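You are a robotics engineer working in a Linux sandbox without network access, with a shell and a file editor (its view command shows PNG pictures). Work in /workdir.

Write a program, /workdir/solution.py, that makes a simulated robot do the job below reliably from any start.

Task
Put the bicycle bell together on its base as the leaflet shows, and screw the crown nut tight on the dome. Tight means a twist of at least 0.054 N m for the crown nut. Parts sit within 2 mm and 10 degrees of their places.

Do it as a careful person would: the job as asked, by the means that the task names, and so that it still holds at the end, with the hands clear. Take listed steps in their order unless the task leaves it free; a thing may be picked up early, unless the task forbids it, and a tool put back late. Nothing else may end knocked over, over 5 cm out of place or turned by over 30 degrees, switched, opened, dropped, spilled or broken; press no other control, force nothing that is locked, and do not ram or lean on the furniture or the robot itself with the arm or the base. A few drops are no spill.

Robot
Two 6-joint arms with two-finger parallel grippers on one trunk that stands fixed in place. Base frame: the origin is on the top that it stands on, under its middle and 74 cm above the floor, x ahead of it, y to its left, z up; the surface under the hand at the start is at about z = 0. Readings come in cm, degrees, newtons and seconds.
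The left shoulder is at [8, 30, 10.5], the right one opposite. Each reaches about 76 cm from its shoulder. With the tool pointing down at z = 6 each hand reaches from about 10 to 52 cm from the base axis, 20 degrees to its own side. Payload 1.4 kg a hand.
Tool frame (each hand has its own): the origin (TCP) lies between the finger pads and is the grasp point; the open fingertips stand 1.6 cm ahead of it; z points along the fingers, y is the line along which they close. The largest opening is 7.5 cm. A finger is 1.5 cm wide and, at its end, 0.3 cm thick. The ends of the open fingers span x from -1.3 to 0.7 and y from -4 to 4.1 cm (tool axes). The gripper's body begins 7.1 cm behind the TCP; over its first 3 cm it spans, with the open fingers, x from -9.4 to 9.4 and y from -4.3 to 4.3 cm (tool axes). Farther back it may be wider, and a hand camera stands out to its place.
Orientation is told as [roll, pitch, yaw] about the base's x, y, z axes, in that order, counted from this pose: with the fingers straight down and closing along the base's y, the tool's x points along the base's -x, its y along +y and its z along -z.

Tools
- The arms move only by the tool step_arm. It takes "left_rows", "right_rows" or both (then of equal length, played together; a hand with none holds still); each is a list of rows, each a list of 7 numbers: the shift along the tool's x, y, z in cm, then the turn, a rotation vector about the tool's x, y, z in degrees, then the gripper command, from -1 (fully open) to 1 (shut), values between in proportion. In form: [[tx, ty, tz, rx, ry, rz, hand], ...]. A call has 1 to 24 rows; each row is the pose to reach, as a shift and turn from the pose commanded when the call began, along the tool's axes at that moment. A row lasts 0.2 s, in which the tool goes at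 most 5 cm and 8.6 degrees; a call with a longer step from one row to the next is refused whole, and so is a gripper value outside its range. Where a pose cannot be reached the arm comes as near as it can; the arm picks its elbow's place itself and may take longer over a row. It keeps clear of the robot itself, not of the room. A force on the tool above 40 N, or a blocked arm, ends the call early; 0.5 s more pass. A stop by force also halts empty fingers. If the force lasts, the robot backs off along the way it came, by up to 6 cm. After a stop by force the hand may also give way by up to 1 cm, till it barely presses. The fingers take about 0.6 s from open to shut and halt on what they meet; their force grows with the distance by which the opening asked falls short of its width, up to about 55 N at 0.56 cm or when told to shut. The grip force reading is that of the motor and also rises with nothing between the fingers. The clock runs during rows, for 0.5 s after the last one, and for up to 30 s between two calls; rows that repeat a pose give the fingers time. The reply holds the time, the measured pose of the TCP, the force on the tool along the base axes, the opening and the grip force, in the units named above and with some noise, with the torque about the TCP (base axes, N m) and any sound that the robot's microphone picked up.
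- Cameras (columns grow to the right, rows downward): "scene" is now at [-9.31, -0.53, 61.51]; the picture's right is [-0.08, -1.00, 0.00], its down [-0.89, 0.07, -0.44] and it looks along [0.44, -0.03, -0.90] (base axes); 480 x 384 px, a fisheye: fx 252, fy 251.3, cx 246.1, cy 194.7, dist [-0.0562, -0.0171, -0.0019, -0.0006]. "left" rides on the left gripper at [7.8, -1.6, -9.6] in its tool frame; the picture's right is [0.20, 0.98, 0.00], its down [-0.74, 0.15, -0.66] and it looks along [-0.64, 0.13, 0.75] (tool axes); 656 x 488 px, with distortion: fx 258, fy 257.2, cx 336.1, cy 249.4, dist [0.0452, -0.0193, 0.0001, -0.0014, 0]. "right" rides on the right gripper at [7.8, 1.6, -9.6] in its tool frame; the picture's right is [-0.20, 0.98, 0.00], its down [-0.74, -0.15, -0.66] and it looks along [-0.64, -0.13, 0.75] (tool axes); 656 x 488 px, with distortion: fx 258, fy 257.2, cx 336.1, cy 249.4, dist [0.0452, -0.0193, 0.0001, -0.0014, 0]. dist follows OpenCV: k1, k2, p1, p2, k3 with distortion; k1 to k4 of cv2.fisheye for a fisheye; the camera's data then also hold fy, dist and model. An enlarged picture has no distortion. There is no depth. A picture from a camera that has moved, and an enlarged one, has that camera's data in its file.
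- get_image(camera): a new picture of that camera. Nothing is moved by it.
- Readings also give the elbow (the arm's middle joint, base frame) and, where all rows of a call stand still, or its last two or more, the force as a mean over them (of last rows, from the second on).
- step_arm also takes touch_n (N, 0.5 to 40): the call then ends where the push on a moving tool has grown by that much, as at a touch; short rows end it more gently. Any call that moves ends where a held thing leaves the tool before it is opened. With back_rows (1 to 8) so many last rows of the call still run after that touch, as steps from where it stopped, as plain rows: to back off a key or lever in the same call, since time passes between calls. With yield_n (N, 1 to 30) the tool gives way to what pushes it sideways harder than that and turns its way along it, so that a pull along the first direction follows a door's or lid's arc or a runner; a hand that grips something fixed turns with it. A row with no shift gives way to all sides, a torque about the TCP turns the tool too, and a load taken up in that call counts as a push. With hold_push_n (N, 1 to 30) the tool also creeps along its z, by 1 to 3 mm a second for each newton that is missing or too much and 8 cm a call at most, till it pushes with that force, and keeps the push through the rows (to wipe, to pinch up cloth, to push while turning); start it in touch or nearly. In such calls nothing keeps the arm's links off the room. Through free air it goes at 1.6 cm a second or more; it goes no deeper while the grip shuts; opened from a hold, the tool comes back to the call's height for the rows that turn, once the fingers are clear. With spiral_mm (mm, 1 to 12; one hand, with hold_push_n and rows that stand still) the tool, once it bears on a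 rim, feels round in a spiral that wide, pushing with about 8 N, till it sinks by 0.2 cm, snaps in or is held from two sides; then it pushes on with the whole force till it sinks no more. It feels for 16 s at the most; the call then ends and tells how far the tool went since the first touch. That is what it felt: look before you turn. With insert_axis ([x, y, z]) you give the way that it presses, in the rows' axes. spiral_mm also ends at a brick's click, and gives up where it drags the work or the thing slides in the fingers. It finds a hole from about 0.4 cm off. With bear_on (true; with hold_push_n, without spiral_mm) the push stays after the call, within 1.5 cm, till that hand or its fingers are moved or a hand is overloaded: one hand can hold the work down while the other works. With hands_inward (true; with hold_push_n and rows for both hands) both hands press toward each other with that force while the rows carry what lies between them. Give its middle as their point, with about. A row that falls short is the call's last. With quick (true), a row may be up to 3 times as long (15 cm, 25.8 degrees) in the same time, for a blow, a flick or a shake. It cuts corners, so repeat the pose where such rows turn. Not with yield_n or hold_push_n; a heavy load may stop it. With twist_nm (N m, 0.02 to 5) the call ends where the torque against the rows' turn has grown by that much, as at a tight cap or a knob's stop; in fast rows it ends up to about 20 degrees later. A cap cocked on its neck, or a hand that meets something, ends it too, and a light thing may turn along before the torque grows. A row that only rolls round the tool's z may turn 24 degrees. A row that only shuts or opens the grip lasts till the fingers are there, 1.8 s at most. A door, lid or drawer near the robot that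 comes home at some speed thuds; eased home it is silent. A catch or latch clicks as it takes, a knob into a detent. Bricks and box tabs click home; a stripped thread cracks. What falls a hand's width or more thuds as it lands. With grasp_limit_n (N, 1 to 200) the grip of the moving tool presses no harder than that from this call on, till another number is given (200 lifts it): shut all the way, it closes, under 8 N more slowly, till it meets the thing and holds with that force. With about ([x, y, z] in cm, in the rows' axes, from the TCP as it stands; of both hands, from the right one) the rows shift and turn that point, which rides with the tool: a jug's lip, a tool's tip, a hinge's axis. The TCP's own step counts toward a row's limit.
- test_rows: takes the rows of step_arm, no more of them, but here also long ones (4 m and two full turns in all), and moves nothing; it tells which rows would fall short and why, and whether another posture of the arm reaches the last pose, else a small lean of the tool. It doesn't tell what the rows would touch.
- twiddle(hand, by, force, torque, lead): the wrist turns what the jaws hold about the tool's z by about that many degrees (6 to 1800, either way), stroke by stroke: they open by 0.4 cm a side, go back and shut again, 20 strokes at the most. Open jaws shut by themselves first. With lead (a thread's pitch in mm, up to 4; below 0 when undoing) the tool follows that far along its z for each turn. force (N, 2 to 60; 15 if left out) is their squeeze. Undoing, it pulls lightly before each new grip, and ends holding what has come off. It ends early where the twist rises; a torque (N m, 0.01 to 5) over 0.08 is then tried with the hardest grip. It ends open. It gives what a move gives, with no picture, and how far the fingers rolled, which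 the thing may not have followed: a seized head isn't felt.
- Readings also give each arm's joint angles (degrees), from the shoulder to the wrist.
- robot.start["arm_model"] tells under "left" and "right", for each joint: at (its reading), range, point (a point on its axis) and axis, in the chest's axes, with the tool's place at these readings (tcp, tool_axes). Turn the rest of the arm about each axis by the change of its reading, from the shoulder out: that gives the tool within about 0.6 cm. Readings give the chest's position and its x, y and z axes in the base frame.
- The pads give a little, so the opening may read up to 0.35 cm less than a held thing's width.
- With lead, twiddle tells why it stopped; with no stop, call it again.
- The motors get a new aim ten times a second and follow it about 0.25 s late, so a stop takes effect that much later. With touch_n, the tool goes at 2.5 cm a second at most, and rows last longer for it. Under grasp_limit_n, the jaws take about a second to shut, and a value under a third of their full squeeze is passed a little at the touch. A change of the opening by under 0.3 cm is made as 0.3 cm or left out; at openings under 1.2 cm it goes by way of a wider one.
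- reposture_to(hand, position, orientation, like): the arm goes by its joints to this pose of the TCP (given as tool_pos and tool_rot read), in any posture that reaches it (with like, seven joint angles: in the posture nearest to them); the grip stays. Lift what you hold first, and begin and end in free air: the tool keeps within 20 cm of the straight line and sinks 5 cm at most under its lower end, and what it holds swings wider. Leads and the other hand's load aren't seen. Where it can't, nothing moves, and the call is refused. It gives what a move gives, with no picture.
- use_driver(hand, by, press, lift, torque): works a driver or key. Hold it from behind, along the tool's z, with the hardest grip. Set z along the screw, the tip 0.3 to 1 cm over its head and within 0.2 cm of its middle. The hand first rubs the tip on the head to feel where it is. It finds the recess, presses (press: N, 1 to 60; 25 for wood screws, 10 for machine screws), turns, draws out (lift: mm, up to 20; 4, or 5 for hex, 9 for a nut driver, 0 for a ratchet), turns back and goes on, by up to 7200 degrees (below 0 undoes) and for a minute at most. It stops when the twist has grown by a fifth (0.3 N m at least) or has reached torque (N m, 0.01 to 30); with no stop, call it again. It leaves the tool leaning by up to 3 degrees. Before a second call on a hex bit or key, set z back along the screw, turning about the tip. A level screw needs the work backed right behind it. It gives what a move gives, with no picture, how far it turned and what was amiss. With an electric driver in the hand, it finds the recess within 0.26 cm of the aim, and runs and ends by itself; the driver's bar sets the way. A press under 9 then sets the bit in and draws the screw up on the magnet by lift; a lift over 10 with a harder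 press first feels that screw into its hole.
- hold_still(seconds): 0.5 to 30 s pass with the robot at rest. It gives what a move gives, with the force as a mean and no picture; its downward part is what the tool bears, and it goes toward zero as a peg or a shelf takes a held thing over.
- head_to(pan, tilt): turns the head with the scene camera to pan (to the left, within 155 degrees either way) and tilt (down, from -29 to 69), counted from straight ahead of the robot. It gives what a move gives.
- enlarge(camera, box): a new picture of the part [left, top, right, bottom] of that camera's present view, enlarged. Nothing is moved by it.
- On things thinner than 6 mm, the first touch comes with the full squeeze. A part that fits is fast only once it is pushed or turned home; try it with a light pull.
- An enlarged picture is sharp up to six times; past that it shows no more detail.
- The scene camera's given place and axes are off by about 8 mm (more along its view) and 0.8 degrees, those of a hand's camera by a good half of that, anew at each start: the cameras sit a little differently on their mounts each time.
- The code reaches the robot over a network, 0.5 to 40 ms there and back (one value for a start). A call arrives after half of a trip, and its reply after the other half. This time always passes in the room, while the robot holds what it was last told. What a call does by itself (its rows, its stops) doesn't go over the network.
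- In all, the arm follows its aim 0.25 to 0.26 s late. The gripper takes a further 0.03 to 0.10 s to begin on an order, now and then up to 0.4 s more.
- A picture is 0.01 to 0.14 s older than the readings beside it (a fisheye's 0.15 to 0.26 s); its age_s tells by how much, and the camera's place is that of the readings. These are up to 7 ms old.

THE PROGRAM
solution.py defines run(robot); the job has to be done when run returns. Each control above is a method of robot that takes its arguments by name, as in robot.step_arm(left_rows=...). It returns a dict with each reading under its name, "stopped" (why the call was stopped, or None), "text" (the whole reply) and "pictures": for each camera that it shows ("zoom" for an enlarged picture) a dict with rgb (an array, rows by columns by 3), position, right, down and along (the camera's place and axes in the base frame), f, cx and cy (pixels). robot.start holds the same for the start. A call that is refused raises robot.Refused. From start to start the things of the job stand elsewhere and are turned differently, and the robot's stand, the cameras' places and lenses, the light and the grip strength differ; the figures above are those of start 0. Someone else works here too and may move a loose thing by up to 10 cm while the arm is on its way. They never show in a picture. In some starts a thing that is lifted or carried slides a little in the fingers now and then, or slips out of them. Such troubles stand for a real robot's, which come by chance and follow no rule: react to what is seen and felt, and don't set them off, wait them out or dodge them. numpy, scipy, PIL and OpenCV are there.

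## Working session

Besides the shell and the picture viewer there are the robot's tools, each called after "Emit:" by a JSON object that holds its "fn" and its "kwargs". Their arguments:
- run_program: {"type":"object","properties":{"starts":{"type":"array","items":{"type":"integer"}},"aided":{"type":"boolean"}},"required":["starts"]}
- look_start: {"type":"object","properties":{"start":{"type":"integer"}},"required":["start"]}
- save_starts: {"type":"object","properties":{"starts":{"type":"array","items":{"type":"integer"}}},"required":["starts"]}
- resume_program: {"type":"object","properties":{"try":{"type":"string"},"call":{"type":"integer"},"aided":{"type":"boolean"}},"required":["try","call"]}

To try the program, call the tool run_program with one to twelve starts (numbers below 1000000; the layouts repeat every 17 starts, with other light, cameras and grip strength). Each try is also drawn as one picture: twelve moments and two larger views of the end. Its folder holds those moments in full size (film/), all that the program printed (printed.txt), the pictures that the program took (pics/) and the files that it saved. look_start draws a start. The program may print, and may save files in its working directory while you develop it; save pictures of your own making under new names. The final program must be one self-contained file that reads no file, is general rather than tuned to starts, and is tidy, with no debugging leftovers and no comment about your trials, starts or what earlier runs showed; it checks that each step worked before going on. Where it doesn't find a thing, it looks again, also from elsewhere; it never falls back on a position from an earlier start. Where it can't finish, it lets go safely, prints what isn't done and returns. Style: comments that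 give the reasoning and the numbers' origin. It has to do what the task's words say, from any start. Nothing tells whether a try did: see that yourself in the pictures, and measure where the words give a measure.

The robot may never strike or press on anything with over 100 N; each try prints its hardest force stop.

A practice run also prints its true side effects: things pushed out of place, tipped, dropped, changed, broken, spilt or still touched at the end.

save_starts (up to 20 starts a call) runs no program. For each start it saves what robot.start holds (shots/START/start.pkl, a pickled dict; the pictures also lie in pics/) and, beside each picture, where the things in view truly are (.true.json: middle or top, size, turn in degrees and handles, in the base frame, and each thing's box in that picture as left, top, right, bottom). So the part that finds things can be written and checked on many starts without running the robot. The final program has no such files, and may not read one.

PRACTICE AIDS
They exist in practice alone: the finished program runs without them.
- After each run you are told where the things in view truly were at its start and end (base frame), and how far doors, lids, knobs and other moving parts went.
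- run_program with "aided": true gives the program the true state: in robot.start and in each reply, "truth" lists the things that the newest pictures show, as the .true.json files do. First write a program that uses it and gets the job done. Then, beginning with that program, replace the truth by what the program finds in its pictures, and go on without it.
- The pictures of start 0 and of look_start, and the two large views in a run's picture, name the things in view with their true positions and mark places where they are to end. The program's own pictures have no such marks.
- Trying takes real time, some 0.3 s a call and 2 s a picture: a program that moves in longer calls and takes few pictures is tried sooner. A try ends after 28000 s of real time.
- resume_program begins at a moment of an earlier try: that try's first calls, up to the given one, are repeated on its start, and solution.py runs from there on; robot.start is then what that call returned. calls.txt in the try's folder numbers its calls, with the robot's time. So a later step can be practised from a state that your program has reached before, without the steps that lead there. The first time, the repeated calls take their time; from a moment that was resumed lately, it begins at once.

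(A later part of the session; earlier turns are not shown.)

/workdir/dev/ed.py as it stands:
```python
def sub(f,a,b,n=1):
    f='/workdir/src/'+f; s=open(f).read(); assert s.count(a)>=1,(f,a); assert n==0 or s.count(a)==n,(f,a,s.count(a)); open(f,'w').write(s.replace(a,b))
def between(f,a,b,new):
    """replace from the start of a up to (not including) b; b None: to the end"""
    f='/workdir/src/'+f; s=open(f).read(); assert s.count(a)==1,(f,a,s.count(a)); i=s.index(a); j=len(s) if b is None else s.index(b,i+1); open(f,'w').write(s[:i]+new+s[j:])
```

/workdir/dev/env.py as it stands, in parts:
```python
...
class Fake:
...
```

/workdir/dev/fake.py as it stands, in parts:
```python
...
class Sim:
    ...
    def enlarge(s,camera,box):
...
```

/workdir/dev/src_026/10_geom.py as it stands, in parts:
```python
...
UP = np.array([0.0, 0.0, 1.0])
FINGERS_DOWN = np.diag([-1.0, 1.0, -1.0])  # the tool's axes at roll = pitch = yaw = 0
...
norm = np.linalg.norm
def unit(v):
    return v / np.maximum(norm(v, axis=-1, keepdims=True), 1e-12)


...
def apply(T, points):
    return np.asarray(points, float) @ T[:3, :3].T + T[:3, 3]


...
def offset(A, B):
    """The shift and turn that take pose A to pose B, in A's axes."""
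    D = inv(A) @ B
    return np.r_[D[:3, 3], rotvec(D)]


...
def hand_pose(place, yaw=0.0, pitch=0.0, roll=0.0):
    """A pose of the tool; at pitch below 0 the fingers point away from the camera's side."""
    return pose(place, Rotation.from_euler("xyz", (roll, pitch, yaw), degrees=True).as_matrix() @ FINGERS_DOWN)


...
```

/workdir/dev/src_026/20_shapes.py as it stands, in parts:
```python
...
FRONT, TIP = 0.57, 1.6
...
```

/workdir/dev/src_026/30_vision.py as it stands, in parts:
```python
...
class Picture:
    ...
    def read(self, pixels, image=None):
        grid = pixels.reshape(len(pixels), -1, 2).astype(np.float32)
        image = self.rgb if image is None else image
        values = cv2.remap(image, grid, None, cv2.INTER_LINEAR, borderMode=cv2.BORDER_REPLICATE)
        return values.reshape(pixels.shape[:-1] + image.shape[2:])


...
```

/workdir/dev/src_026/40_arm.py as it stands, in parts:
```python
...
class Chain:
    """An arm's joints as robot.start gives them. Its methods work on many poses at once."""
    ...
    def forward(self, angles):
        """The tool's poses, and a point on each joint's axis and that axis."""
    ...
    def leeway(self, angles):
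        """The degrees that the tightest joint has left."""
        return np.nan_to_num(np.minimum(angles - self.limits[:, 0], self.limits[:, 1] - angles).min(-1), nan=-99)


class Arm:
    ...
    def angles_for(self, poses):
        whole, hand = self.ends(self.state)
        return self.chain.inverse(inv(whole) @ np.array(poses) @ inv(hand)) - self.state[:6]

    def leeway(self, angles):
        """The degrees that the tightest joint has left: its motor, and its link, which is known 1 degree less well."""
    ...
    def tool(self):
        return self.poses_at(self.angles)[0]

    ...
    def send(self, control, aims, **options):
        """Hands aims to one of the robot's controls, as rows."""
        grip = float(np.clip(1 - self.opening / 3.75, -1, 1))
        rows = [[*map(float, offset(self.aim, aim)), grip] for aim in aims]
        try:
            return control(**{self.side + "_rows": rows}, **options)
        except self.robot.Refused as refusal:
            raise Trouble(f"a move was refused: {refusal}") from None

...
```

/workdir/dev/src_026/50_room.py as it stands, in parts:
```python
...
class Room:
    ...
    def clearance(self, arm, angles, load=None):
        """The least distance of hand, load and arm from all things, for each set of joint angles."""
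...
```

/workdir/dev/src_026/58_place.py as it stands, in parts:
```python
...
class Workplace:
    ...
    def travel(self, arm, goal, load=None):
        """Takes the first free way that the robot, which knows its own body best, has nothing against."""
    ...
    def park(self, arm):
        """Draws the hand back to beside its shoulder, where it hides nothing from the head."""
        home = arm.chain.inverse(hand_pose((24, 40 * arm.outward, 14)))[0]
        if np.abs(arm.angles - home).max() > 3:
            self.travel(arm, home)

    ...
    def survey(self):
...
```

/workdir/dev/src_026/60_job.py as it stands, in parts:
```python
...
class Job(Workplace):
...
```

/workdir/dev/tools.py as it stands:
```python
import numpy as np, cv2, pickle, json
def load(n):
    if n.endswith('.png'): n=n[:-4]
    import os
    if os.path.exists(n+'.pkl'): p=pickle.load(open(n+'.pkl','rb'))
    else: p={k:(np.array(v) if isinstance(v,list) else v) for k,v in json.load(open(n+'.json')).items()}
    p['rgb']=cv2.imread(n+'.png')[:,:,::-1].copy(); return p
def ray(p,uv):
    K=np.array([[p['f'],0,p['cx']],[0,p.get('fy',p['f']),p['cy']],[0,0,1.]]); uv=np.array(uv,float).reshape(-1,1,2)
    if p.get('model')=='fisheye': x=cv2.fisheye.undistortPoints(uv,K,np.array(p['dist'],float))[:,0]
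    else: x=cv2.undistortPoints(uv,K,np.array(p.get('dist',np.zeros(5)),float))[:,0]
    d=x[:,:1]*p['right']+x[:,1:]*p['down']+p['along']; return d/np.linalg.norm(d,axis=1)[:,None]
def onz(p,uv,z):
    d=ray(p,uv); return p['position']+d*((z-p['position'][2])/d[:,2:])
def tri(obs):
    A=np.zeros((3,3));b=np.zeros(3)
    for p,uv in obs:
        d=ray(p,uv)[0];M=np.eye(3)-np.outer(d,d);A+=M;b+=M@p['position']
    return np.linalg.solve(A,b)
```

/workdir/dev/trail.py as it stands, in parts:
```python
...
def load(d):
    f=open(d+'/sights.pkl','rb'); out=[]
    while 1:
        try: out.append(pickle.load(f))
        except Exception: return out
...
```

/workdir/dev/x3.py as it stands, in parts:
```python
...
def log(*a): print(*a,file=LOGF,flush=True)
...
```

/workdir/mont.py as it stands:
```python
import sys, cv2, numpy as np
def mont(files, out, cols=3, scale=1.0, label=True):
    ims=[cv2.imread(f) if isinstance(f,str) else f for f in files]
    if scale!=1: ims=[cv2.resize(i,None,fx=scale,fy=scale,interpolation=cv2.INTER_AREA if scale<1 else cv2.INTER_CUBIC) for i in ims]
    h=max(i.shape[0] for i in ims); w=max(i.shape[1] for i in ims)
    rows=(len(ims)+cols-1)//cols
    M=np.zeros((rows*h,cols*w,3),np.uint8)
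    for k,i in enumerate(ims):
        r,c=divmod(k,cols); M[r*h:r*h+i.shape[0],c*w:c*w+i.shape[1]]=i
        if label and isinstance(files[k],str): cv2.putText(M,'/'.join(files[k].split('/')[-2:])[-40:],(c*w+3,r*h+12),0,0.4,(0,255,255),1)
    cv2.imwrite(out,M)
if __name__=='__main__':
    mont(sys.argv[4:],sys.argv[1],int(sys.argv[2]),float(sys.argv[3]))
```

```bash
cd /workdir; grep -h "^stopped" runs/026_start*/log.txt | cut -c1-330 | grep -v "left the tool"; grep -h "^oracle" runs/026_start*/log.txt | grep -v "joint [46]" | cut -c1-220 | sort | uniq -c | sort -rn | head -20; grep -n "^Then\|reach" runs/026_start147/printed.txt; grep -h "twiddled" runs/026_start1{36,37,41,43,44,51,52}/log.txt | cut -c1-130
```

```text
stopped ['time_s: 410.4', 'right hand out of reach, approached as far as the arm can: row 17 (row 17: the arm would meet the other arm; short by 0.2 cm and 3.0 degrees)', "right joints allow a turn about the tool's z of: [0.0, -70.0]"]
stopped ['time_s: 735.4', "left joints allow a turn about the tool's z of: [160.0, -80.0]", 'stops so far: 1, the hardest at 48 N', 'stopped in row 2 (left hand): the force on the tool passed its limit at 48 N (the readings are from after the stop); the commanded pose is now the measured one']
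stopped ['time_s: 1561.3', 'left hand out of reach, approached as far as the arm can: row 8 (row 8: joint 6 at its end (1 is at the shoulder); short by 0.2 cm and 4.0 degrees)', "left joints allow a turn about the tool's z of: [240.0, 0.0]"]
stopped ['time_s: 1674.9', 'left hand out of reach, approached as far as the arm can: row 8 (row 8: joint 6 at its end (1 is at the shoulder); short by 0.2 cm and 6.0 degrees)', "left joints allow a turn about the tool's z of: [240.0, 0.0]"]
      1 oracle right hand would fall short: row 7, 8, 9, 10, 11, 12, 13, 14, 15, 16, 17, 18 (row 7: the arm would meet the robot's body; short by 0.2 cm and 7.0 degrees; another posture of the arm reaches the last pose)
      1 oracle right hand would fall short: row 5, 6, 7, 8, 9, 10, 11, 12, 13, 14 (row 5: the arm would meet the robot's body; short by 0.4 cm and 8.0 degrees; another posture of the arm reaches the last pose)
      1 oracle right hand would fall short: row 17, 18, 19, 20 (row 17: the arm would meet the robot's body; short by 1.6 cm and 282.0 degrees; no clear posture reaches the last pose from here; it does with the tool turned by [-
      1 oracle right hand would fall short: row 17, 18, 19, 20 (row 17: the arm would meet the robot's body; short by 1.5 cm and 279.0 degrees; no clear posture reaches the last pose from here; it does with the tool turned by [-
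      1 oracle right hand would fall short: row 17, 18, 19, 20 (row 17: the arm would meet the robot's body; short by 0.7 cm and 128.0 degrees; no clear posture reaches the last pose from here; it does with the tool turned by [-
      1 oracle right hand would fall short: row 17, 18, 19 (row 17: the arm would meet the robot's body; short by 2.1 cm and 307.0 degrees; another posture of the arm reaches the last pose)
      1 oracle right hand would fall short: row 17, 18, 19 (row 17: the arm would meet the robot's body; short by 1.7 cm and 298.0 degrees; no clear posture reaches the last pose from here; it does with the tool turned by [-8.0,
      1 oracle right hand would fall short: row 17, 18, 19 (row 17: the arm would meet the robot's body; short by 0.8 cm and 142.0 degrees; no clear posture reaches the last pose from here; it does with the tool turned by [-8.0,
      1 oracle right hand would fall short: row 17 (row 17: the arm would meet the robot's body; short by 1.8 cm and 283.0 degrees; another posture of the arm reaches the last pose)
      1 oracle right hand would fall short: row 16, 17, 18, 19, 20 (row 16: the arm would meet the robot's body; short by 0.8 cm and 133.0 degrees; no clear posture reaches the last pose from here; it does with the tool turned b
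      1 oracle right hand would fall short: row 16, 17, 18 (row 16: the arm would meet the robot's body; short by 1.5 cm and 279.0 degrees; no clear posture reaches the last pose from here; it does with the tool turned by [-13.0
      1 oracle right hand would fall short: row 16, 17 (row 16: the arm would meet the robot's body; short by 2.0 cm and 307.0 degrees; another posture of the arm reaches the last pose)
      1 oracle right hand would fall short: row 16, 17 (row 16: the arm would meet the robot's body; short by 1.7 cm and 297.0 degrees; no clear posture reaches the last pose from here; it does with the tool turned by [-8.0, -13
      1 oracle right hand would fall short: row 16 (row 16: the arm would meet the robot's body; short by 1.8 cm and 283.0 degrees; another posture of the arm reaches the last pose)
      1 oracle right hand would fall short: row 11, 12, 13, 14, 15, 16, 17, 18, 19 (row 11: the arm would meet the robot's body; short by 0.0 cm and 5.0 degrees; another posture of the arm reaches the last pose)
      1 oracle right hand would fall short: row 1, 2, 3, 4, 5, 6, 7, 8 (row 1: the arm would meet the other arm; short by 3.3 cm and 18.0 degrees; another posture of the arm reaches the last pose)
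      1 oracle right hand would fall short: row 1, 2, 3, 4, 5, 6, 7, 8 (row 1: the arm would meet the other arm; short by 1.4 cm and 8.0 degrees; another posture of the arm reaches the last pose)
      1 oracle right hand would fall short: row 1, 2, 3, 4, 5, 6, 7, 8 (row 1: the arm would meet the other arm; short by 0.9 cm and 5.0 degrees; another posture of the arm reaches the last pose)
4:At the crown nut: the left hand stopped short (out of reach).
5:Then: the left hand can't reach [33.3  2.8 10.6].
6:Then: the left hand can't reach [33.3  2.8 10.6].
7:Then: the left hand can't reach [33.3  2.8 10.6].
8:At the crown nut: the left hand stopped short (out of reach).
9:Then: the left hand can't reach [33.4  2.9 10.6].
10:Then: the left hand can't reach [33.4  2.9 10.6].
11:Then: the left hand can't reach [33.4  2.9 10.6].
twiddled fingers rolled: 720.0; strokes: 6 height 0.3370937332361539 -67.04304010174472 2.21
twiddled fingers rolled: 720.0; strokes: 6 height 0.22603821445883376 -66.85474373535328 2.21
twiddled fingers rolled: 720.0; strokes: 6 height 0.06246132211476585 -67.15720857316339 4.2
twiddled fingers rolled: 246.0; strokes: 4; stopped: the twist at the wrist rose to the torque asked for height 0.0098362279282380
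twiddled fingers rolled: 0.0; strokes: 0; stopped: the wrist has no room to roll height 0.43750163901687067 113.39899925302552 1.3
twiddled fingers rolled: 720.0; strokes: 5 height 0.3270157928683286 61.56992620779144 4.21
twiddled fingers rolled: 720.0; strokes: 5 height 0.18350130374474105 58.337650950569014 2.22
twiddled fingers rolled: 720.0; strokes: 5 height 0.04216662861835552 55.790387825136236 4.21
twiddled fingers rolled: 244.0; strokes: 4; stopped: the twist at the wrist rose to the torque asked for height -0.016033810917500
twiddled fingers rolled: 720.0; strokes: 6 height 0.3205972420171914 -64.03702586763417 2.2
twiddled fingers rolled: 720.0; strokes: 6 height 0.18136727448007228 -65.30442816597233 2.2
twiddled fingers rolled: 720.0; strokes: 6 height 0.060674412233376884 -65.65133975245014 2.2
twiddled fingers rolled: 248.0; strokes: 4; stopped: the twist at the wrist rose to the torque asked for height 0.0041507767755035
twiddled fingers rolled: 720.0; strokes: 5 height 0.33449035512835046 -61.48015069703553 2.21
twiddled fingers rolled: 720.0; strokes: 5 height 0.1973991788226641 -59.78878679666641 2.21
twiddled fingers rolled: 720.0; strokes: 5 height 0.055218209220722514 -58.59896818016937 2.21
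twiddled fingers rolled: 234.0; strokes: 4; stopped: the twist at the wrist rose to the torque asked for height 0.0152513779987071
twiddled fingers rolled: 720.0; strokes: 6 height 0.3559948526162735 -42.17047115704904 2.21
twiddled fingers rolled: 720.0; strokes: 6 height 0.19327187668500834 -44.872282769419606 2.21
twiddled fingers rolled: 720.0; strokes: 6 height 0.05351778802148921 -47.35452294182807 2.21
twiddled fingers rolled: 238.0; strokes: 4; stopped: the twist at the wrist rose to the torque asked for height 0.0081522984875110
twiddled fingers rolled: 720.0; strokes: 5 height 0.3136463311204274 -58.900395134003794 2.21
twiddled fingers rolled: 720.0; strokes: 5 height 0.17374970402884848 -56.42132677951579 2.21
twiddled fingers rolled: 720.0; strokes: 5 height 0.0521522442015101 -55.4463386528328 2.21
twiddled fingers rolled: 472.0; strokes: 7; stopped: the twist at the wrist rose to the torque asked for height -0.042342808826820
twiddled fingers rolled: 720.0; strokes: 6 height 0.34142466718385656 -62.73133208955222 2.28
twiddled fingers rolled: 720.0; strokes: 6 height 0.19903738559318462 -62.67010526486306 2.21
twiddled fingers rolled: 720.0; strokes: 6 height 0.05459465032654798 -62.612226356600125 2.21
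twiddled fingers rolled: 307.0; strokes: 4; stopped: the twist at the wrist rose to the torque asked for height 0.0099318465374160
```

```bash
cd /workdir; ls runs/026_start146/ | grep -v "^n[0-9]" ; ls runs/026_start146/pics | sed 's/^[0-9]*_//' | sort | uniq -c; ls runs/026_start146/pics | sed -n '100,112p'; sed -n '300,304p' runs/026_start146/calls.txt; cat dev/env.py; du -sh runs; df -h /workdir | tail -1; cat dev/build.sh
```

```text
calls.txt
film
film.png
log.txt
pics
printed.txt
sights.pkl
solution.py
      1 left.json
      1 left.png
      1 right.json
      1 right.png
      2 scene.json
      2 scene.png
    306 zoom.json
    306 zoom.png
115_zoom.png
116_zoom.json
116_zoom.png
124_zoom.json
124_zoom.png
125_zoom.json
125_zoom.png
127_zoom.json
127_zoom.png
128_zoom.json
128_zoom.png
130_zoom.json
130_zoom.png
300 482.1 s step_arm
301 483.0 s step_arm
302 483.1 s enlarge
303 484.2 s step_arm
304 485.1 s step_arm
import sys,glob,pickle,json,time,os; sys.path.insert(0,'/workdir')
from mont import mont
for f in sorted(glob.glob('/workdir/src/*.py')): exec(compile(open(f).read(),f,'exec'))
exec(open('/workdir/dev/tools.py').read()); exec(open('/workdir/dev/calib2.py').read())
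np.set_printoptions(precision=3,suppress=True,linewidth=170)
def P_(n,camera=None):
    p=load(n)
    if 'dist' in p and p.get('model')!='fisheye':
        K=np.array([[p['f'],0,p['cx']],[0,p['fy'],p['cy']],[0,0,1.]]); p['rgb']=cv2.undistort(p['rgb'],K,np.array(p['dist'],float))
    return Picture(p,camera_pose(p) if camera is None else camera)
class Fake:
    def __init__(s,st): s.start=pickle.load(open(f'/workdir/shots/{st}/start.pkl','rb'))
_small={}
def noted(run,n):
    """pictures of note n of a run, with the cameras as the program had them"""
    cams,name,T,T0=pickle.load(open(f'{run}/n{n:03d}.pkl','rb'))[:4]
    if run not in _small:
        fs=sorted(glob.glob(run+'/pics/*_zoom.png')); _small[run]=(fs,np.array([cv2.resize((cv2.imread(f)/255.)**.7,(40,30),interpolation=cv2.INTER_AREA).ravel() if cv2.imread(f) is not None else 0 for f in fs]))
    fs,S=_small[run]; out=[]
    for k,c in enumerate(cams):
        im=cv2.resize(cv2.imread(f'{run}/n{n:03d}_{k}.jpg')/255.,(40,30),interpolation=cv2.INTER_AREA).ravel()
        out.append(P_(fs[np.abs(S-im).sum(1).argmin()],c[0]))
    return out,T,T0
SURVEY=sorted(glob.glob('/workdir/runs/019_start*'))
def survey(d):
    out,TR=pickle.load(open(d+'/survey.pkl','rb')); pics=[]
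    for n,(kind,data,cam) in enumerate(out):
        data=dict(data,rgb=cv2.imread(f'{d}/s{n:02d}.png')[:,:,::-1]); p=Picture(data,cam); p.kind=kind; p.data=data; pics.append(p)
    st=int(d.split('start')[1])%17
    for c in('scene','left','right'):
        for x in json.load(open(f'/workdir/shots/{st}/pics/000_{c}.true.json'))['things']: TR.setdefault(x['name'],x)
    b=TR['bell base']['centre']; return pics,TR,level(b[0],b[1],7.2)
def true_poses(TR,W):
    def tp(n,z):
        x=TR.get(n); return None if x is None else level(x['centre'][0],x['centre'][1],x['centre'][2]-z,x['yaw'])
    return [W@level(6.5,13.5,-5.5),tp('lever spring',.3),W@level(-1,13.5,-5.7),W@level(-1,8.5,-5.5),tp('rotor arm',.95),W@level(-6.2,-8.5,-5.5),W@level(-6.2,-13.5,-5.5),tp('bell dome',1.07),tp('crown nut',.5)]
4.6G	runs
/dev/vda        252G  6.2G   75G   8% /
#!/bin/bash
# dev/build.sh extra... : solution.py = src + extras
cd /workdir; cat src/*.py > solution.py; for f in "$@"; do echo >> solution.py; cat dev/$f.py >> solution.py; done; python3 -m py_compile solution.py && wc -l solution.py
```

```bash
cd /workdir; cat src/10_geom.py; cat dev/fake.py
```

```text
from functools import partial
from itertools import islice, product

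import cv2
import numpy as np
from scipy.ndimage import maximum_filter
from scipy.spatial import ConvexHull, cKDTree
from scipy.spatial.transform import Rotation

# ----------------------------------------------------------------------------------------------
# Poses. Lengths are in cm and angles in degrees; a pose is a 4 x 4 matrix.
# ----------------------------------------------------------------------------------------------

UP = np.array([0.0, 0.0, 1.0])
FINGERS_DOWN = np.diag([-1.0, 1.0, -1.0])  # the tool's axes at roll = pitch = yaw = 0
inv = np.linalg.inv
norm = np.linalg.norm


def unit(v):
    return v / np.maximum(norm(v, axis=-1, keepdims=True), 1e-12)


def rotmat(vector):
    return cv2.Rodrigues(np.radians(np.array(vector, float)))[0]


def rotvec(matrix):
    return Rotation.from_matrix(matrix[:3, :3]).as_rotvec(degrees=True)


def pose(place=(0, 0, 0), turn=(0, 0, 0)):
    """A pose from a place and either a rotation vector or a rotation matrix."""
    T = np.eye(4)
    T[:3, :3] = turn if np.ndim(turn) == 2 else rotmat(turn)
    T[:3, 3] = place
    return T


def level(x, y, z, yaw=0.0):
    return pose((x, y, z), (0, 0, yaw))


def apply(T, points):
    return np.asarray(points, float) @ T[:3, :3].T + T[:3, 3]


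def shifted(T, shift):
    return pose(shift) @ T


def turned(T, pivot, turn):
    """The pose turned about a point; both the point and the turn are in its own axes."""
    return T @ pose(pivot, turn) @ pose(-np.asarray(pivot))


def swung(T, pivot, turn):
    """The same, with the point and the turn in the room's axes."""
    return pose(pivot, turn) @ pose(-np.asarray(pivot)) @ T


def offset(A, B):
    """The shift and turn that take pose A to pose B, in A's axes."""
    D = inv(A) @ B
    return np.r_[D[:3, 3], rotvec(D)]


def yaw_of(T):
    return np.degrees(np.arctan2(T[..., 1, 0] - T[..., 0, 1], T[..., 0, 0] + T[..., 1, 1]))


def bearing(vector):
    return np.degrees(np.arctan2(vector[1], vector[0]))


def tilt_of(T):
    return np.degrees(np.arccos(np.clip(T[2, 2], -1, 1)))


def angle_between(a, b):
    return np.degrees(np.arccos(np.clip((unit(a) * unit(b)).sum(-1), -1, 1)))


def turn_between(a, b):
    """The shortest turn, as a rotation vector, that takes direction a to direction b."""
    axis = np.cross(a, b)
    return angle_between(a, b) * unit(axis if norm(axis) > 1e-6 else np.cross(a, (0.0, 1.0, 0.0)))


def wrap(angle, period=360.0):
    return (angle + period / 2) % period - period / 2


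def hand_pose(place, yaw=0.0, pitch=0.0, roll=0.0):
    """A pose of the tool; at pitch below 0 the fingers point away from the camera's side."""
    return pose(place, Rotation.from_euler("xyz", (roll, pitch, yaw), degrees=True).as_matrix() @ FINGERS_DOWN)


def thinned(points, spacing):
    """One point from each cube of that size: the highest."""
    points = points[np.argsort(-points[:, 2])]
    cubes = np.floor(points / spacing).astype(np.int64) @ np.array([1, 1 << 20, 1 << 40])
    return points[np.unique(cubes, return_index=True)[1]]


# ----------------------------------------------------------------------------------------------
# Solids: meshes that know which of their edges show in a picture.
# ----------------------------------------------------------------------------------------------

class Solid:
    """Triangles, which hide what lies behind them, and edges with the normals of their two faces."""

    FIELDS = ("triangles", "ends", "normals", "sharp")

    def __init__(self, triangles, ends, normals, sharp):
        self.triangles, self.ends, self.normals, self.sharp = triangles, ends, normals, sharp

    def __add__(self, other):
        return Solid(*(np.concatenate([getattr(self, k), getattr(other, k)]) for k in self.FIELDS))

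    def at(self, T):
        return Solid(apply(T, self.triangles), apply(T, self.ends), self.normals @ T[:3, :3].T, self.sharp)

    def middle(self):
        return (self.triangles.min((0, 1)) + self.triangles.max((0, 1))) / 2

    def size(self):
        return np.ptp(self.triangles, axis=(0, 1)).max()

    def dots(self, spacing):
        """Points all over the surface, about that far apart."""
        sides = norm(self.triangles - np.roll(self.triangles, 1, 1), axis=2).max(1)
        splits, dots = np.ceil(sides / spacing + 1e-6).astype(int), []
        for n in np.unique(splits):
            shares = np.array([(i, j, n - i - j) for i in range(n + 1) for j in range(n + 1 - i)]) / n
            dots.append((shares @ self.triangles[splits == n]).reshape(-1, 3))
        return thinned(np.concatenate(dots), spacing)

    def mute(self):
        """The same solid as a mere screen, whose own edges aren't looked for."""
        return Solid(self.triangles, self.ends[:0], self.normals[:0], self.sharp[:0])

    def markings(self):
        """The same solid with only those edges that are drawn on its faces."""
        drawn = (self.normals[:, 0] == self.normals[:, 1]).all(1)
        return Solid(self.triangles, self.ends[drawn], self.normals[drawn], self.sharp[drawn])


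def loft(rings, hollow=False, crease=33.0):
    """A skin over rings of points (anticlockwise, from the bottom up); capped unless it closes on itself.

    Faces that meet at more than `crease` degrees make a sharp edge; other edges show only as outline.
    """
    rings = np.array(rings, float)
    if hollow:
        rings = np.concatenate([rings, rings[:1]])
    else:
        middles = np.broadcast_to(rings.mean(1, keepdims=True), rings.shape)
        rings = np.concatenate([middles[:1], rings, middles[-1:]])
    beside = np.roll(rings, -1, 1)
    a, b, c, d = rings[:-1], beside[:-1], beside[1:], rings[1:]
    faces = unit(np.cross(c - a, d - b))
    triangles = np.concatenate([np.stack(t, 2).reshape(-1, 3, 3) for t in ((a, b, c), (a, c, d))])
    ends = np.concatenate([np.stack(e, 2).reshape(-1, 2, 3) for e in ((a, b), (a, d))])
    normals = np.concatenate([np.stack([faces, np.roll(faces, 1, k)], 2).reshape(-1, 2, 3) for k in (0, 1)])
    bend = (normals[:, 0] * normals[:, 1]).sum(1)
    keep = (norm(ends[:, 0] - ends[:, 1], axis=1) > 1e-6) & (bend < 1 - 1e-9)
    return Solid(triangles, ends[keep], normals[keep], bend[keep] < np.cos(np.radians(crease)))


def circle(radius, centre=(0, 0), n=24, span=None):
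    t = np.radians(np.linspace(*span, n) if span else np.arange(n) * 360.0 / n)
    return np.c_[np.cos(t), np.sin(t)] * radius + centre


def at_height(outline, z):
    return np.c_[outline, np.full(len(outline), z)]


def prism(outline, bottom, top):
    return loft([at_height(outline, bottom), at_height(outline, top)])


def lathe(profile, centre=(0, 0), n=24, **how):
    """A turned solid; the profile lists (radius, height)."""
    return loft([at_height(circle(r, centre, n), z) for r, z in profile], **how)


def pin(centre, radius, bottom, top, chamfer):
    return lathe([(radius, bottom), (radius, top - chamfer), (radius - chamfer, top)], centre, 20)


def capsule(start, end, radius):
    """The outline of a bar with round ends whose centres lie on the x axis."""
    return np.r_[circle(radius, (end, 0), 11, (-90, 90)), circle(radius, (start, 0), 11, (90, 270))]


def block(low, high):
    return prism(np.array([low[:2], (high[0], low[1]), high[:2], (low[0], high[1])]), low[2], high[2])


def tube(start, end, radius):
    return lathe([(radius, 0), (radius, norm(end - start))], n=8).at(pose(start, turn_between(UP, end - start)))


def rounded_box(low, high, radius):
    rings = []
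    for slope in (-90, -60, -30, -0.01, 0.01, 30, 60, 90):
        r = max(radius * np.cos(np.radians(slope)), 1e-3)
        z = (high[2] - radius if slope > 0 else low[2] + radius) + radius * np.sin(np.radians(slope))
        x0, y0, x1, y1 = low[0] + radius, low[1] + radius, high[0] - radius, high[1] - radius
        corners = enumerate([(x1, y1), (x0, y1), (x0, y0), (x1, y0)])
        rings.append(at_height(np.concatenate([circle(r, c, 4, (90 * k, 90 * k + 90)) for k, c in corners]), z))
    return loft(rings, crease=60.0)


def marking(outline, z, side=1.0):
    """A closed line on a level face, such as a hole's rim; side -1 puts it on an underside."""
    points = at_height(outline, z)
    normals = np.broadcast_to(UP * side, (len(points), 2, 3))
    ends = np.stack([points, np.roll(points, -1, 0)], 1)
    return Solid(np.zeros((0, 3, 3)), ends, normals, np.ones(len(points), bool))


def cog(count, root, tip, foot, crest, phase=0.0, pitch=None):
    """The outline of `count` teeth, `foot` wide at the root radius and `crest` wide at the tip radius."""
    tooth = np.array([(root, -foot / 2), (tip, -crest / 2), (tip, crest / 2), (root, foot / 2)])
    angles = phase + (pitch or 360.0 / count) * np.arange(count)
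    return np.concatenate([tooth @ rotmat((0, 0, a))[:2, :2].T for a in angles])
# a crude stand-in for the simulator, to shake out logic and planning faults
exec(open('/workdir/dev/env.py').read())
def render(items,cam,f,c,size,rng):
    w,h=size; V=inv(cam); zb=np.full(w*h,0.,np.float32); ids=np.full(w*h,-1); tri=np.concatenate([t for t,_ in items]); col=np.concatenate([np.broadcast_to(k,(len(t),3)) for t,k in items])
    n=unit(np.cross(tri[:,1]-tri[:,0],tri[:,2]-tri[:,0])); col=col*(.55+.5*np.clip(n@unit(np.array([-.4,.3,.85])),-.3,1))[:,None]
    t=apply(V,tri); keep=((np.cross(t[:,1],t[:,2])*t[:,0]).sum(1)<-1e-9)&(t[...,2].min(1)>1); t,col=t[keep],col[keep]
    p=(t[...,:2]/t[...,2:]*f+c); lo=np.maximum(np.ceil(p.min(1)),0).astype(int); hi=np.minimum(np.floor(p.max(1)),(w-1,h-1)).astype(int); ok=(hi>=lo).all(1); t,col,p,lo,hi=[a[ok] for a in(t,col,p,lo,hi)]
    # scanlines
    rows=hi[:,1]-lo[:,1]+1; k=np.repeat(np.arange(len(t)),rows); y=lo[k,1]+np.arange(len(k))-np.repeat(np.cumsum(rows)-rows,rows)
    a=p[k]; b=np.roll(a,-1,1); dy=b[...,1]-a[...,1]; s=(y[:,None]-a[...,1])/np.where(np.abs(dy)<1e-9,1e-9,dy); x=a[...,0]+s*(b[...,0]-a[...,0]); v=(s>=0)&(s<=1)
    x0=np.maximum(np.ceil(np.where(v,x,1e9).min(1)),0); x1=np.minimum(np.floor(np.where(v,x,-1e9).max(1)),w-1); m=x1>=x0; k,y,x0,x1=k[m],y[m],x0[m].astype(int),x1[m].astype(int)
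    cnt=x1-x0+1; j=np.repeat(np.arange(len(k)),cnt); X=x0[j]+np.arange(len(j))-np.repeat(np.cumsum(cnt)-cnt,cnt); K=k[j]; Y=y[j]
    N=np.cross(t[:,1]-t[:,0],t[:,2]-t[:,0]); N/=(N*t[:,0]).sum(1)[:,None]; iz=(N[K,0]*(X-c[0])/f+N[K,1]*(Y-c[1])/f+N[K,2]).astype(np.float32); I=Y*w+X
    np.maximum.at(zb,I,iz); m=iz>=zb[I]; ids[I[m]]=K[m]
    im=np.r_[col,[[105,80,62]]][ids].reshape(h,w,3).astype(np.float32)
    return np.clip(cv2.GaussianBlur(im,(0,0),.9)+rng.normal(0,2,(h,w,1)),0,255).astype(np.uint8)
COL=[(190,45,35),(35,33,30),(235,225,200),(60,90,170),(62,64,68),(215,170,50),(215,170,50),(175,185,200),(200,150,40)]
def marks(solid):
    e=solid.ends[(solid.normals[:,0]==solid.normals[:,1]).all(1)]; nz=solid.normals[(solid.normals[:,0]==solid.normals[:,1]).all(1)][:,0,2]; out=[]
    for k in range(0,len(e),24):
        r=e[k:k+24]+UP*nz[k]*.004; t=np.concatenate([np.broadcast_to(r[:,0].mean(0),(24,1,3)),r],1); out.append(t if nz[k]>0 else t[:,::-1])
    return np.concatenate(out) if out else np.zeros((0,3,3))
class Sim:
    class Refused(Exception): pass
    def __init__(s,st,seed=0,slips=(),backlash=0.,moves=()):
        s.start=pickle.load(open(f'/workdir/shots/{st}/start.pkl','rb')); s.rng=np.random.default_rng(seed); s.parts=kit(); s.calls=0; s.slips=dict(slips); s.moves=dict(moves); s.backlash=backlash
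        TR={}
        for d in SURVEY:
            if int(d.split('start')[1])%17==st: TR.update(pickle.load(open(d+'/survey.pkl','rb'))[1])
        for c in('scene','left','right'):
            for x in json.load(open(f'/workdir/shots/{st}/pics/000_{c}.true.json'))['things']: TR.setdefault(x['name'],x)
        b=TR['bell base']['centre']; s.W=level(b[0],b[1],7.2); s.room=Room(); s.room.board=s.room.bell=s.W; L=TR['bell leaflet']; s.L=level(*L['centre'][:2],0,L['yaw']+90)@level(-9.65,0,0)
        s.T=true_poses(TR,s.W)
        for k,p in enumerate(s.parts):
            if s.T[k] is None: s.T[k]=s.W@level(7,1,-6.3,30); print('made up',p.name)
            if k in(1,4,7,8):
                if k==8 and st==13: s.T[k]=pose((43.5,8.2,.69),(0,90,0))
                s.T[k]=s.fall(p,s.T[k])
        s.A={}; s.held={}; s.marks=[marks(p.solid) for p in s.parts]; s.seated=set(); s.roll=0; s.worst={}
        for side in('left','right'):
            a=Arm(s,side); a.state=s.rng.normal(0,1,24)*a.SPREAD*.6*np.r_[np.ones(6),np.zeros(18)]; a.link=a.angles.copy(); a.mount=a.mount@pose(s.rng.normal(0,.2,3),s.rng.normal(0,.3,3)); s.A[side]=a
        s.herr=pose(s.rng.normal(0,.5,3),s.rng.normal(0,.45,3)); s.head=s.start['pictures']['scene']; s.log=print
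        s.static={'base':apply(s.W,BASE.dots(.15)),'leaflet':apply(s.L,LEAFLET.dots(1.)),'mast':MAST.dots(1.)}
    def fall(s,p,T):
        c=apply(T,p.middle); T=swung(T,c,lean_of(p,T)); cm=apply(T,p.dots.mean(0))
        turns=np.array([(*t,0) for l in range(1,37,2) for t in circle(l,n=36)]+[(0,0,0)]); d=(apply(T,p.dots[::2])-cm)@Rotation.from_rotvec(-turns,degrees=True).as_matrix()
        hs=(s.room.bearer(d+cm)-d[...,2]).max(1); k=hs.argmin(); return shifted(swung(T,cm,turns[k]),UP*(hs[k]-cm[2]))
    def tool(s,side): a=s.A[side]; return a.poses_at(a.link)[0]
    def reply(s,stopped=None,text=''):
        r=dict(stopped=stopped,text=text); s.calls+=1
        for side,a in s.A.items():
            r[side+'_tool_pos']=a.reading[:3,3].round(2); r[side+'_tool_rot']=Rotation.from_matrix(a.reading[:3,:3]@FINGERS_DOWN).as_euler('xyz',degrees=True).round(1)
            r[side+'_joint angles']=np.insert(a.angles,2,0).round(1); r[side+'_gripper_width']=a.width; r[side+'_ft_force']=np.zeros(3); r[side+'_ft_torque']=np.array([0,0,.15 if s.held.get(side,(0,))[0]==8 and 8 in s.seated else .02])
        for k in [k for k,(n,d) in s.moves.items() if s.calls>=n]:
            s.T[k]=s.fall(s.parts[k],shifted(s.T[k],s.moves.pop(k)[1])); s.log('SIM moved',k)
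        return r
    def seat(s,k):
        J=type('J',(),dict(parts=s.parts,bell=s.W,places=dict(zip(s.parts,s.T))))(); return Job.seat_of(J,s.parts[k])
    def step_arm(s,left_rows=None,right_rows=None,**o):
        side='left' if left_rows else 'right'; rows=np.array(left_rows or right_rows); a=s.A[side]; base=a.aim; prev=base; assert len(rows)<=24
        for r in rows:
            T=base@pose(r[:3],r[3:6]); d=offset(prev,T); prev=T
            if norm(d[:3])>5 or norm(d[3:])>8.6: raise s.Refused(f'step too long {d}')
        text=''
        for r in rows:
            T=base@pose(r[:3],r[3:6]); ang=a.chain.inverse(T,a.angles[None])[0]
            if a.chain.leeway(ang)<0: text='out of reach'; s.log('SIM out of reach',ang); break
            a.aim=T; a.angles=ang+s.rng.normal(0,.02,6); a.reading=a.chain.forward(a.angles)[0][0]; gap=np.r_[s.backlash,0,0,0,0,0]/2; a.link=np.clip(a.link,a.angles-gap,a.angles+gap)
            tool=s.tool(side); want=(1-r[6])*3.75
            if side in s.held:
                k,H=s.held[side]
                if not(k==8 and s.engaged8()): s.T[k]=tool@H
                if want>a.width+.1: del s.held[side]; s.release(k)
                elif k in s.slips and s.T[k][2,3]>6 and s.slips[k]:
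                    how=s.slips[k].pop(0); p=s.parts[k]; del s.held[side]; a.width=0.; a.aim=a.reading
                    while True:
                        spot=apply(s.W,(s.rng.uniform(-14,8),s.rng.uniform(-20,20),-6))
                        if norm(spot-s.W[:3,3]+UP*6)>8 and all(norm(spot[:2]-X[:2,3])>5 for X in s.T): break
                    s.T[k]=s.fall(p,shifted(p.lying(p.rests[how%len(p.rests)],[s.rng.uniform(0,360)])[0],spot)) if how>=0 else s.W@level(0,0,.62)@level(.3,1.2,0,40)
                    s.log('SIM slip',p.name,s.T[k][:3,3],tilt_of(s.T[k])); return s.reply('slipped','the thing left the hand')
            if side not in s.held:
                if want<a.width:
                    for k,p in enumerate(s.parts):
                        d=apply(inv(tool)@s.T[k],p.dots); m=(d[:,2]<TIP)&(d[:,0]<FRONT)&(d[:,0]>np.interp(d[:,2],FINGER[:,0],FINGER[:,1]))&(np.abs(d[:,1])<a.width/2+.05)&(d[:,2]>-3)
                        if m.sum()>2 and want<np.ptp(d[m,1]) and (k==8 or 8 not in s.seated) and (k==8 or not s.engaged8()):
                            y=(d[m,1].max()+d[m,1].min())/2; H=shifted(inv(tool)@s.T[k],(0,-y,0)); s.held[side]=(k,H); want=np.ptp(d[m,1])-.08
                            if k!=8: s.seated.discard(k)
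                            break
                a.width=want
            things=dict(s.static,**{p.name:apply(T,p.dots[::2]) for k,(p,T) in enumerate(zip(s.parts,s.T)) if s.held.get(side,(-1,))[0]!=k}); o_=s.A['left' if side=='right' else 'right']
            things['other']=apply(s.tool(o_.side),BODYDOTS)
            for n,d in things.items():
                d=d[norm(d-tool[:3,3],axis=1)<23]; g=hand_gap(apply(inv(tool),d),a.width,a.width).min(initial=9)
                if g<-.08 and g<s.worst.get((side,n,s.calls//8),0): s.worst[side,n,s.calls//8]=g
            g=s.room.headroom(tool[None],a.width)[0]
            if g<-.05: s.worst[side,'floor',s.calls//8]=g
        return s.reply(None,text)
    def test_rows(s,left_rows=None,right_rows=None):
        side='left' if left_rows else 'right'; rows=np.array(left_rows or right_rows); a=s.A[side]; assert len(rows)<=24
        ang=[a.angles]
        for r in rows: ang.append(a.chain.inverse(a.aim@pose(r[:3],r[3:6]),np.nan_to_num(ang[-1])[None])[0])
        ang=np.array(ang[1:]); bad=np.nonzero(a.chain.leeway(ang)<0)[0]
        return dict(text=f'rows {bad} would fall short: joint {ang[max(bad[0]-1,0)].round()} {ang[bad[0]].round()} {ang[-1].round()}' if len(bad) else 'all fine')
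    def engaged8(s): d=offset(s.seat(8),s.T[8]); return norm(d[:2])<.15 and d[2]<.45
    def release(s,k):
        p=s.parts[k]; S=p.like(min([s.seat(j) for j in ((5,6) if k in(5,6) else (k,))],key=lambda X:norm(X[:3,3]-s.T[k][:3,3])),s.T[k]); m=apply(S,p.holes)-apply(s.T[k],p.holes)
        if k==8 and s.engaged8(): return
        if norm(m[:,:2],axis=1).max()<.12 and -m[:,2].min()<p.rise: s.T[k]=S@level(0,0,0,yaw_of(inv(S)@s.T[k])*(len(p.holes)==1)); s.seated.add(k); s.log('SIM seated',p.name,m.round(2).tolist(),'call',s.calls)
        else:
            h=apply(s.T[k],p.dots)[:,2].min(); t=tilt_of(s.T[k]); s.T[k]=s.fall(p,s.T[k] if norm(m[0,:2])>6 else shifted(s.T[k],(-9,0,0))); s.log('SIM released',p.name,f'from {h-apply(s.T[k],p.dots)[:,2].min():.1f} tilt {t:.0f} -> {tilt_of(s.T[k]):.0f}')
    def twiddle(s,hand,by,**o):
        a=s.A[hand]; s.held.pop(hand,None); d=offset(s.seat(8),s.T[8]); z=max(0,d[2]-.14); s.T[8]=shifted(s.seat(8),UP*z); a.width=2.2; a.aim=a.reading
        if z==0: s.seated.add(8)
        return s.reply('twist' if z==0 else None,'fingers rolled: 720')
    def hold_still(s,seconds): return s.reply()
    def head_to(s,pan,tilt):
        R=rotmat((0,0,pan))@rotmat((0,tilt,0))@np.array([[0,0,1],[-1,0,0],[0,-1,0.]]); s.head=dict(s.head,position=np.array([-8.5,0,61.8]),right=R[:,0],down=R[:,1],along=R[:,2]); return s.reply()
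    def get_image(s,camera): return dict(s.reply(),pictures={camera:s.head})
    def enlarge(s,camera,box):
        L=s.head if camera=='scene' else s.start['pictures'][camera]; cam=camera_pose(L)@s.herr if camera=='scene' else s.tool(camera)@s.A[camera].mount
        K=np.array([[L['f'],0,L['cx']],[0,L['fy'],L['cy']],[0,0,1.]]); l,t,r,b=box; pts=np.array([[[l,(t+b)/2],[r,(t+b)/2],[(l+r)/2,t],[(l+r)/2,b]]],float)
        u=(cv2.fisheye.undistortPoints if camera=='scene' else cv2.undistortPoints)(pts,K,L['dist']).reshape(-1,2); size=(480,480) if camera=='scene' else (656,489)
        f=size[0]/(u[1,0]-u[0,0]); c=np.array(size)/2-f*np.array([u[:2,0].mean(),u[2:,1].mean()])
        bt=BASE.triangles; plinth=(bt[...,2].max(1)<-.5)&((bt[...,2].max(1)<-3.5)|((np.abs(np.abs(bt[...,1])-3.6).max(1)<.61)))
        items=[(apply(s.W,bt[plinth]),(55,80,115)),(apply(s.W,bt[~plinth]),(200,205,210)),(apply(s.W,BOARD.triangles[:24]),(190,150,103)),(apply(s.W,BOARD.triangles[24:]),(130,95,60)),(apply(s.L,LEAFLET.triangles),(240,220,190))]
        for p,T,k,m in zip(s.parts,s.T,COL,s.marks): items+=[(apply(T,p.solid.triangles),k),(apply(T,m),(15,12,10) if k[0]>70 else (120,120,120))]
        for side,a in s.A.items():
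            items.append((apply(s.tool(side),fingers(a.width).triangles),(48,45,45)))
            if camera!=side: items.append((a.solid(a.link).triangles[len(fingers(1).triangles):],(60,58,58)))
        return dict(s.reply(),pictures={'zoom':dict(rgb=render(items,cam,f,c,size,s.rng),f=f,cx=c[0],cy=c[1])})
BODYDOTS=(block(*BODY[0])+block(*BODY[1])+fingers(7.5)).dots(1.5)
if __name__=='__main__':
    import ast; st=int(sys.argv[1]); kw=ast.literal_eval(sys.argv[2]) if len(sys.argv)>2 else {}
    d=f'/workdir/fk/{st}{kw.pop("tag","")}'; os.system(f'rm -rf {d}; mkdir -p {d}'); os.chdir(d); exec(open('/workdir/dev/x3.py').read())
    ribs_show=lambda *a:1.
    S=Sim(st,**kw); S.log=lambda *a:(log(*a),print(*a) if 'seated' not in a[0] else 0); t0=time.time(); run(S)
    print(st,'seated',sorted(S.seated),'calls',S.calls,'time',round(time.time()-t0),'touch',[(k,round(float(v),2)) for k,v in S.worst.items()])
```

```bash
cd /workdir; cat > dev/i1.py <<'E'
exec(open('/workdir/dev/env.py').read())
def trail(run):
    f=open(run+'/sights.pkl','rb'); out=[]
    while True:
        try: out+=pickle.load(f)[-1]
        except EOFError: return out
if __name__=='__main__':
    st=int(sys.argv[1].split('start')[1])%17; F=Fake(st); ch={s:Chain(F.start,s) for s in('left','right')}
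    for side,a,t in trail('/workdir/runs/'+sys.argv[1]):
        if float(sys.argv[2])<t<float(sys.argv[3]): T=ch[side].forward(a)[0][0]; print(side,t,apply(T,TIP*UP).round(2),Rotation.from_matrix(T[:3,:3]@FINGERS_DOWN).as_euler('xyz',degrees=True).round(1),a.round(1))
E
python3 dev/i1.py 026_start146 703 723; grep -A8 "^#131 " runs/026_start146/log.txt | cut -c1-200
```

```text
left 703.8 [17.71 11.59  3.27] [-12.4  -1.5 -21.9] [ 44.   -7.1 129.8  51.3  79.1  22.5]
left 704.9 [17.6  11.47  1.34] [-12.5  -1.6 -21.9] [ 44.4  -5.5 133.1  46.2  79.1  22.9]
left 705.8 [17.65 11.56  1.3 ] [-12.5  -1.6 -21.8] [ 44.1  -5.6 133.2  46.1  79.1  22.7]
left 706.9 [17.66 11.73  0.37] [-12.5  -1.5 -21.7] [ 43.8  -4.8 134.8  43.8  79.   22.5]
left 707.8 [17.66 11.74  0.36] [-12.6  -1.4 -21.6] [ 43.6  -4.7 134.8  43.8  78.9  22.5]
left 708.7 [17.61 11.7   0.35] [-12.5  -1.3 -21.8] [ 43.8  -4.5 134.7  43.9  78.9  22.5]
left 709.7 [17.55 11.66  0.35] [-12.5  -1.3 -21.8] [ 44.   -4.6 134.7  43.9  78.9  22.7]
left 710.6 [17.55 11.66  0.32] [-12.4  -1.  -21.9] [ 44.   -4.2 134.5  44.1  78.9  22.6]
left 711.5 [17.58 11.67  0.35] [-12.5  -1.3 -21.8] [ 43.9  -4.6 134.7  43.9  78.9  22.6]
left 712.6 [17.6  11.7   0.33] [-12.5  -1.2 -21.8] [ 43.9  -4.4 134.6  43.9  78.9  22.5]
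left 713.5 [17.55 11.66  0.32] [-12.4  -1.5 -21.8] [ 44.2  -4.7 134.9  43.7  79.1  22.8]
left 714.4 [17.53 11.65  0.31] [-12.3  -1.5 -21.9] [ 44.3  -4.7 134.8  43.7  79.2  22.8]
left 715.4 [17.54 11.65  0.3 ] [-12.2  -1.4 -21.9] [ 44.3  -4.5 134.7  43.8  79.3  22.8]
left 716.3 [17.54 11.66  0.3 ] [-12.2  -1.4 -21.9] [ 44.3  -4.6 134.7  43.8  79.3  22.8]
left 717.2 [17.54 11.63  0.32] [-12.1  -1.4 -21.9] [ 44.4  -4.5 134.6  43.9  79.4  22.9]
left 719.4 [17.71 12.05  0.21] [-10.7  -1.3 -22.1] [ 44.4  -4.2 134.4  44.5  80.6  22.6]
left 720.9 [17.71 12.21  1.67] [-10.6  -1.4 -22.1] [ 44.2  -6.  132.4  48.3  80.7  22.4]
#131 t712 c277 part lever spring sup 0.70 n 330 [-0.07 -0.04 -0.06 -0.01  0.05 -0.18]
#132 t717 c277 part lever spring sup 0.72 n 328 [-0.03 -0.04 -0.01  0.    0.06 -0.11]
grasped 0.56 0.58 [ 0.   -0.52  0.03 -1.69 -0.26  0.04]
stand by right 3.7436340004286013 32.82946423008488
#133 t729 c278 base left sup 0.80 n 190 [-0.35 -0.13  0.09 -0.23  0.61 -0.58]
#134 t729 c278 base right sup 0.78 n 199 [-0.18 -0.1  -0.09 -0.1   0.34 -0.34]
#135 t729 c278 watch lever spring sup 0.48 n 388 [0.26 0.06 0.19 0.48 5.16 0.27]
#136 t729 c279 watch lever spring sup 0.56 n 307 [ 0.88  0.05  0.01 -2.94  7.52  0.18]
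   at [-1.23 -0.39 -3.43] 7.422512075783721 in hand [ 0.88  0.05  0.01 -2.94  7.52  0.18] lag [ 0.07  0.09 -0.06] [-1.3  0.8 -0.4] 0.56
```

```bash
cd /workdir; cat > dev/x5.py <<'E'
def run(robot):
    job=Job(robot); out=[]; rng=np.random.default_rng(1)
    def keep(arm,kind):
        h,w=arm.lens['rgb'].shape[:2]
        d=robot.enlarge(camera=arm.side,box=[0,0,w,h])['pictures']['zoom']; n=len(out)
        cv2.imwrite(f'w{n:02d}.png',np.asarray(d['rgb'])[:,:,::-1])
        out.append(dict(kind=kind,side=arm.side,data={k:v for k,v in d.items() if k!='rgb'},camera=arm.tool@arm.mount,angles=arm.angles.copy(),state=arm.state.copy(),cov=arm.covariance.copy(),mount=arm.mount,width=arm.width,trail=len(TRAIL)))
    sight=job.sight
    def sight2(arm,*a,**k):
        p=sight(arm,*a,**k); keep(arm,'cal'); return p
    job.sight=sight2
    job.survey()
    for arm in job.arms:
        n=0
        while n<14:
            xy=job.bell[:2,3]+(rng.uniform(-16,13),arm.outward*rng.uniform(-12,28))
            T=hand_pose((*xy,rng.choice([4.5,4.5,11])),rng.uniform(-140,140),rng.uniform(-30,5))
            a=arm.angles_for(T)
            if arm.leeway(a)[0]<3 or job.room.clearance(arm,a)[0]<1.5: continue
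            try: job.travel(arm,a[0])
            except Trouble as t: log(t); continue
            keep(arm,'far'); n+=1
        job.park(arm)
    pickle.dump((out,job.bell,job.room.board,job.leaflet,{p.name:T for p,T in job.places.items()},{k:v for k,v in robot.start.items() if k!='pictures'}),open('wide.pkl','wb'))
E
python3 - <<'E'
exec(open('/workdir/dev/ed.py').read())
sub('40_arm.py','''        grip = float(np.clip(1 - self.opening / 3.75, -1, 1))
        rows = [[*map(float, offset(self.aim, aim)), grip] for aim in aims]
''','''        grip, rows, turn = float(np.clip(1 - self.opening / 3.75, -1, 1)), [], np.zeros(3)
        for aim in aims:
            way = offset(self.aim, aim)
            # Past 180 degrees the turn has to go on growing, or the robot takes it the other way round.
            turn = min(way[3:], way[3:] - 360 * unit(way[3:]), key=lambda option: norm(option - turn))
            rows.append([*map(float, way[:3]), *map(float, turn), grip])
''')
E
dev/build.sh x3 x5
```

```text
2412 solution.py
```

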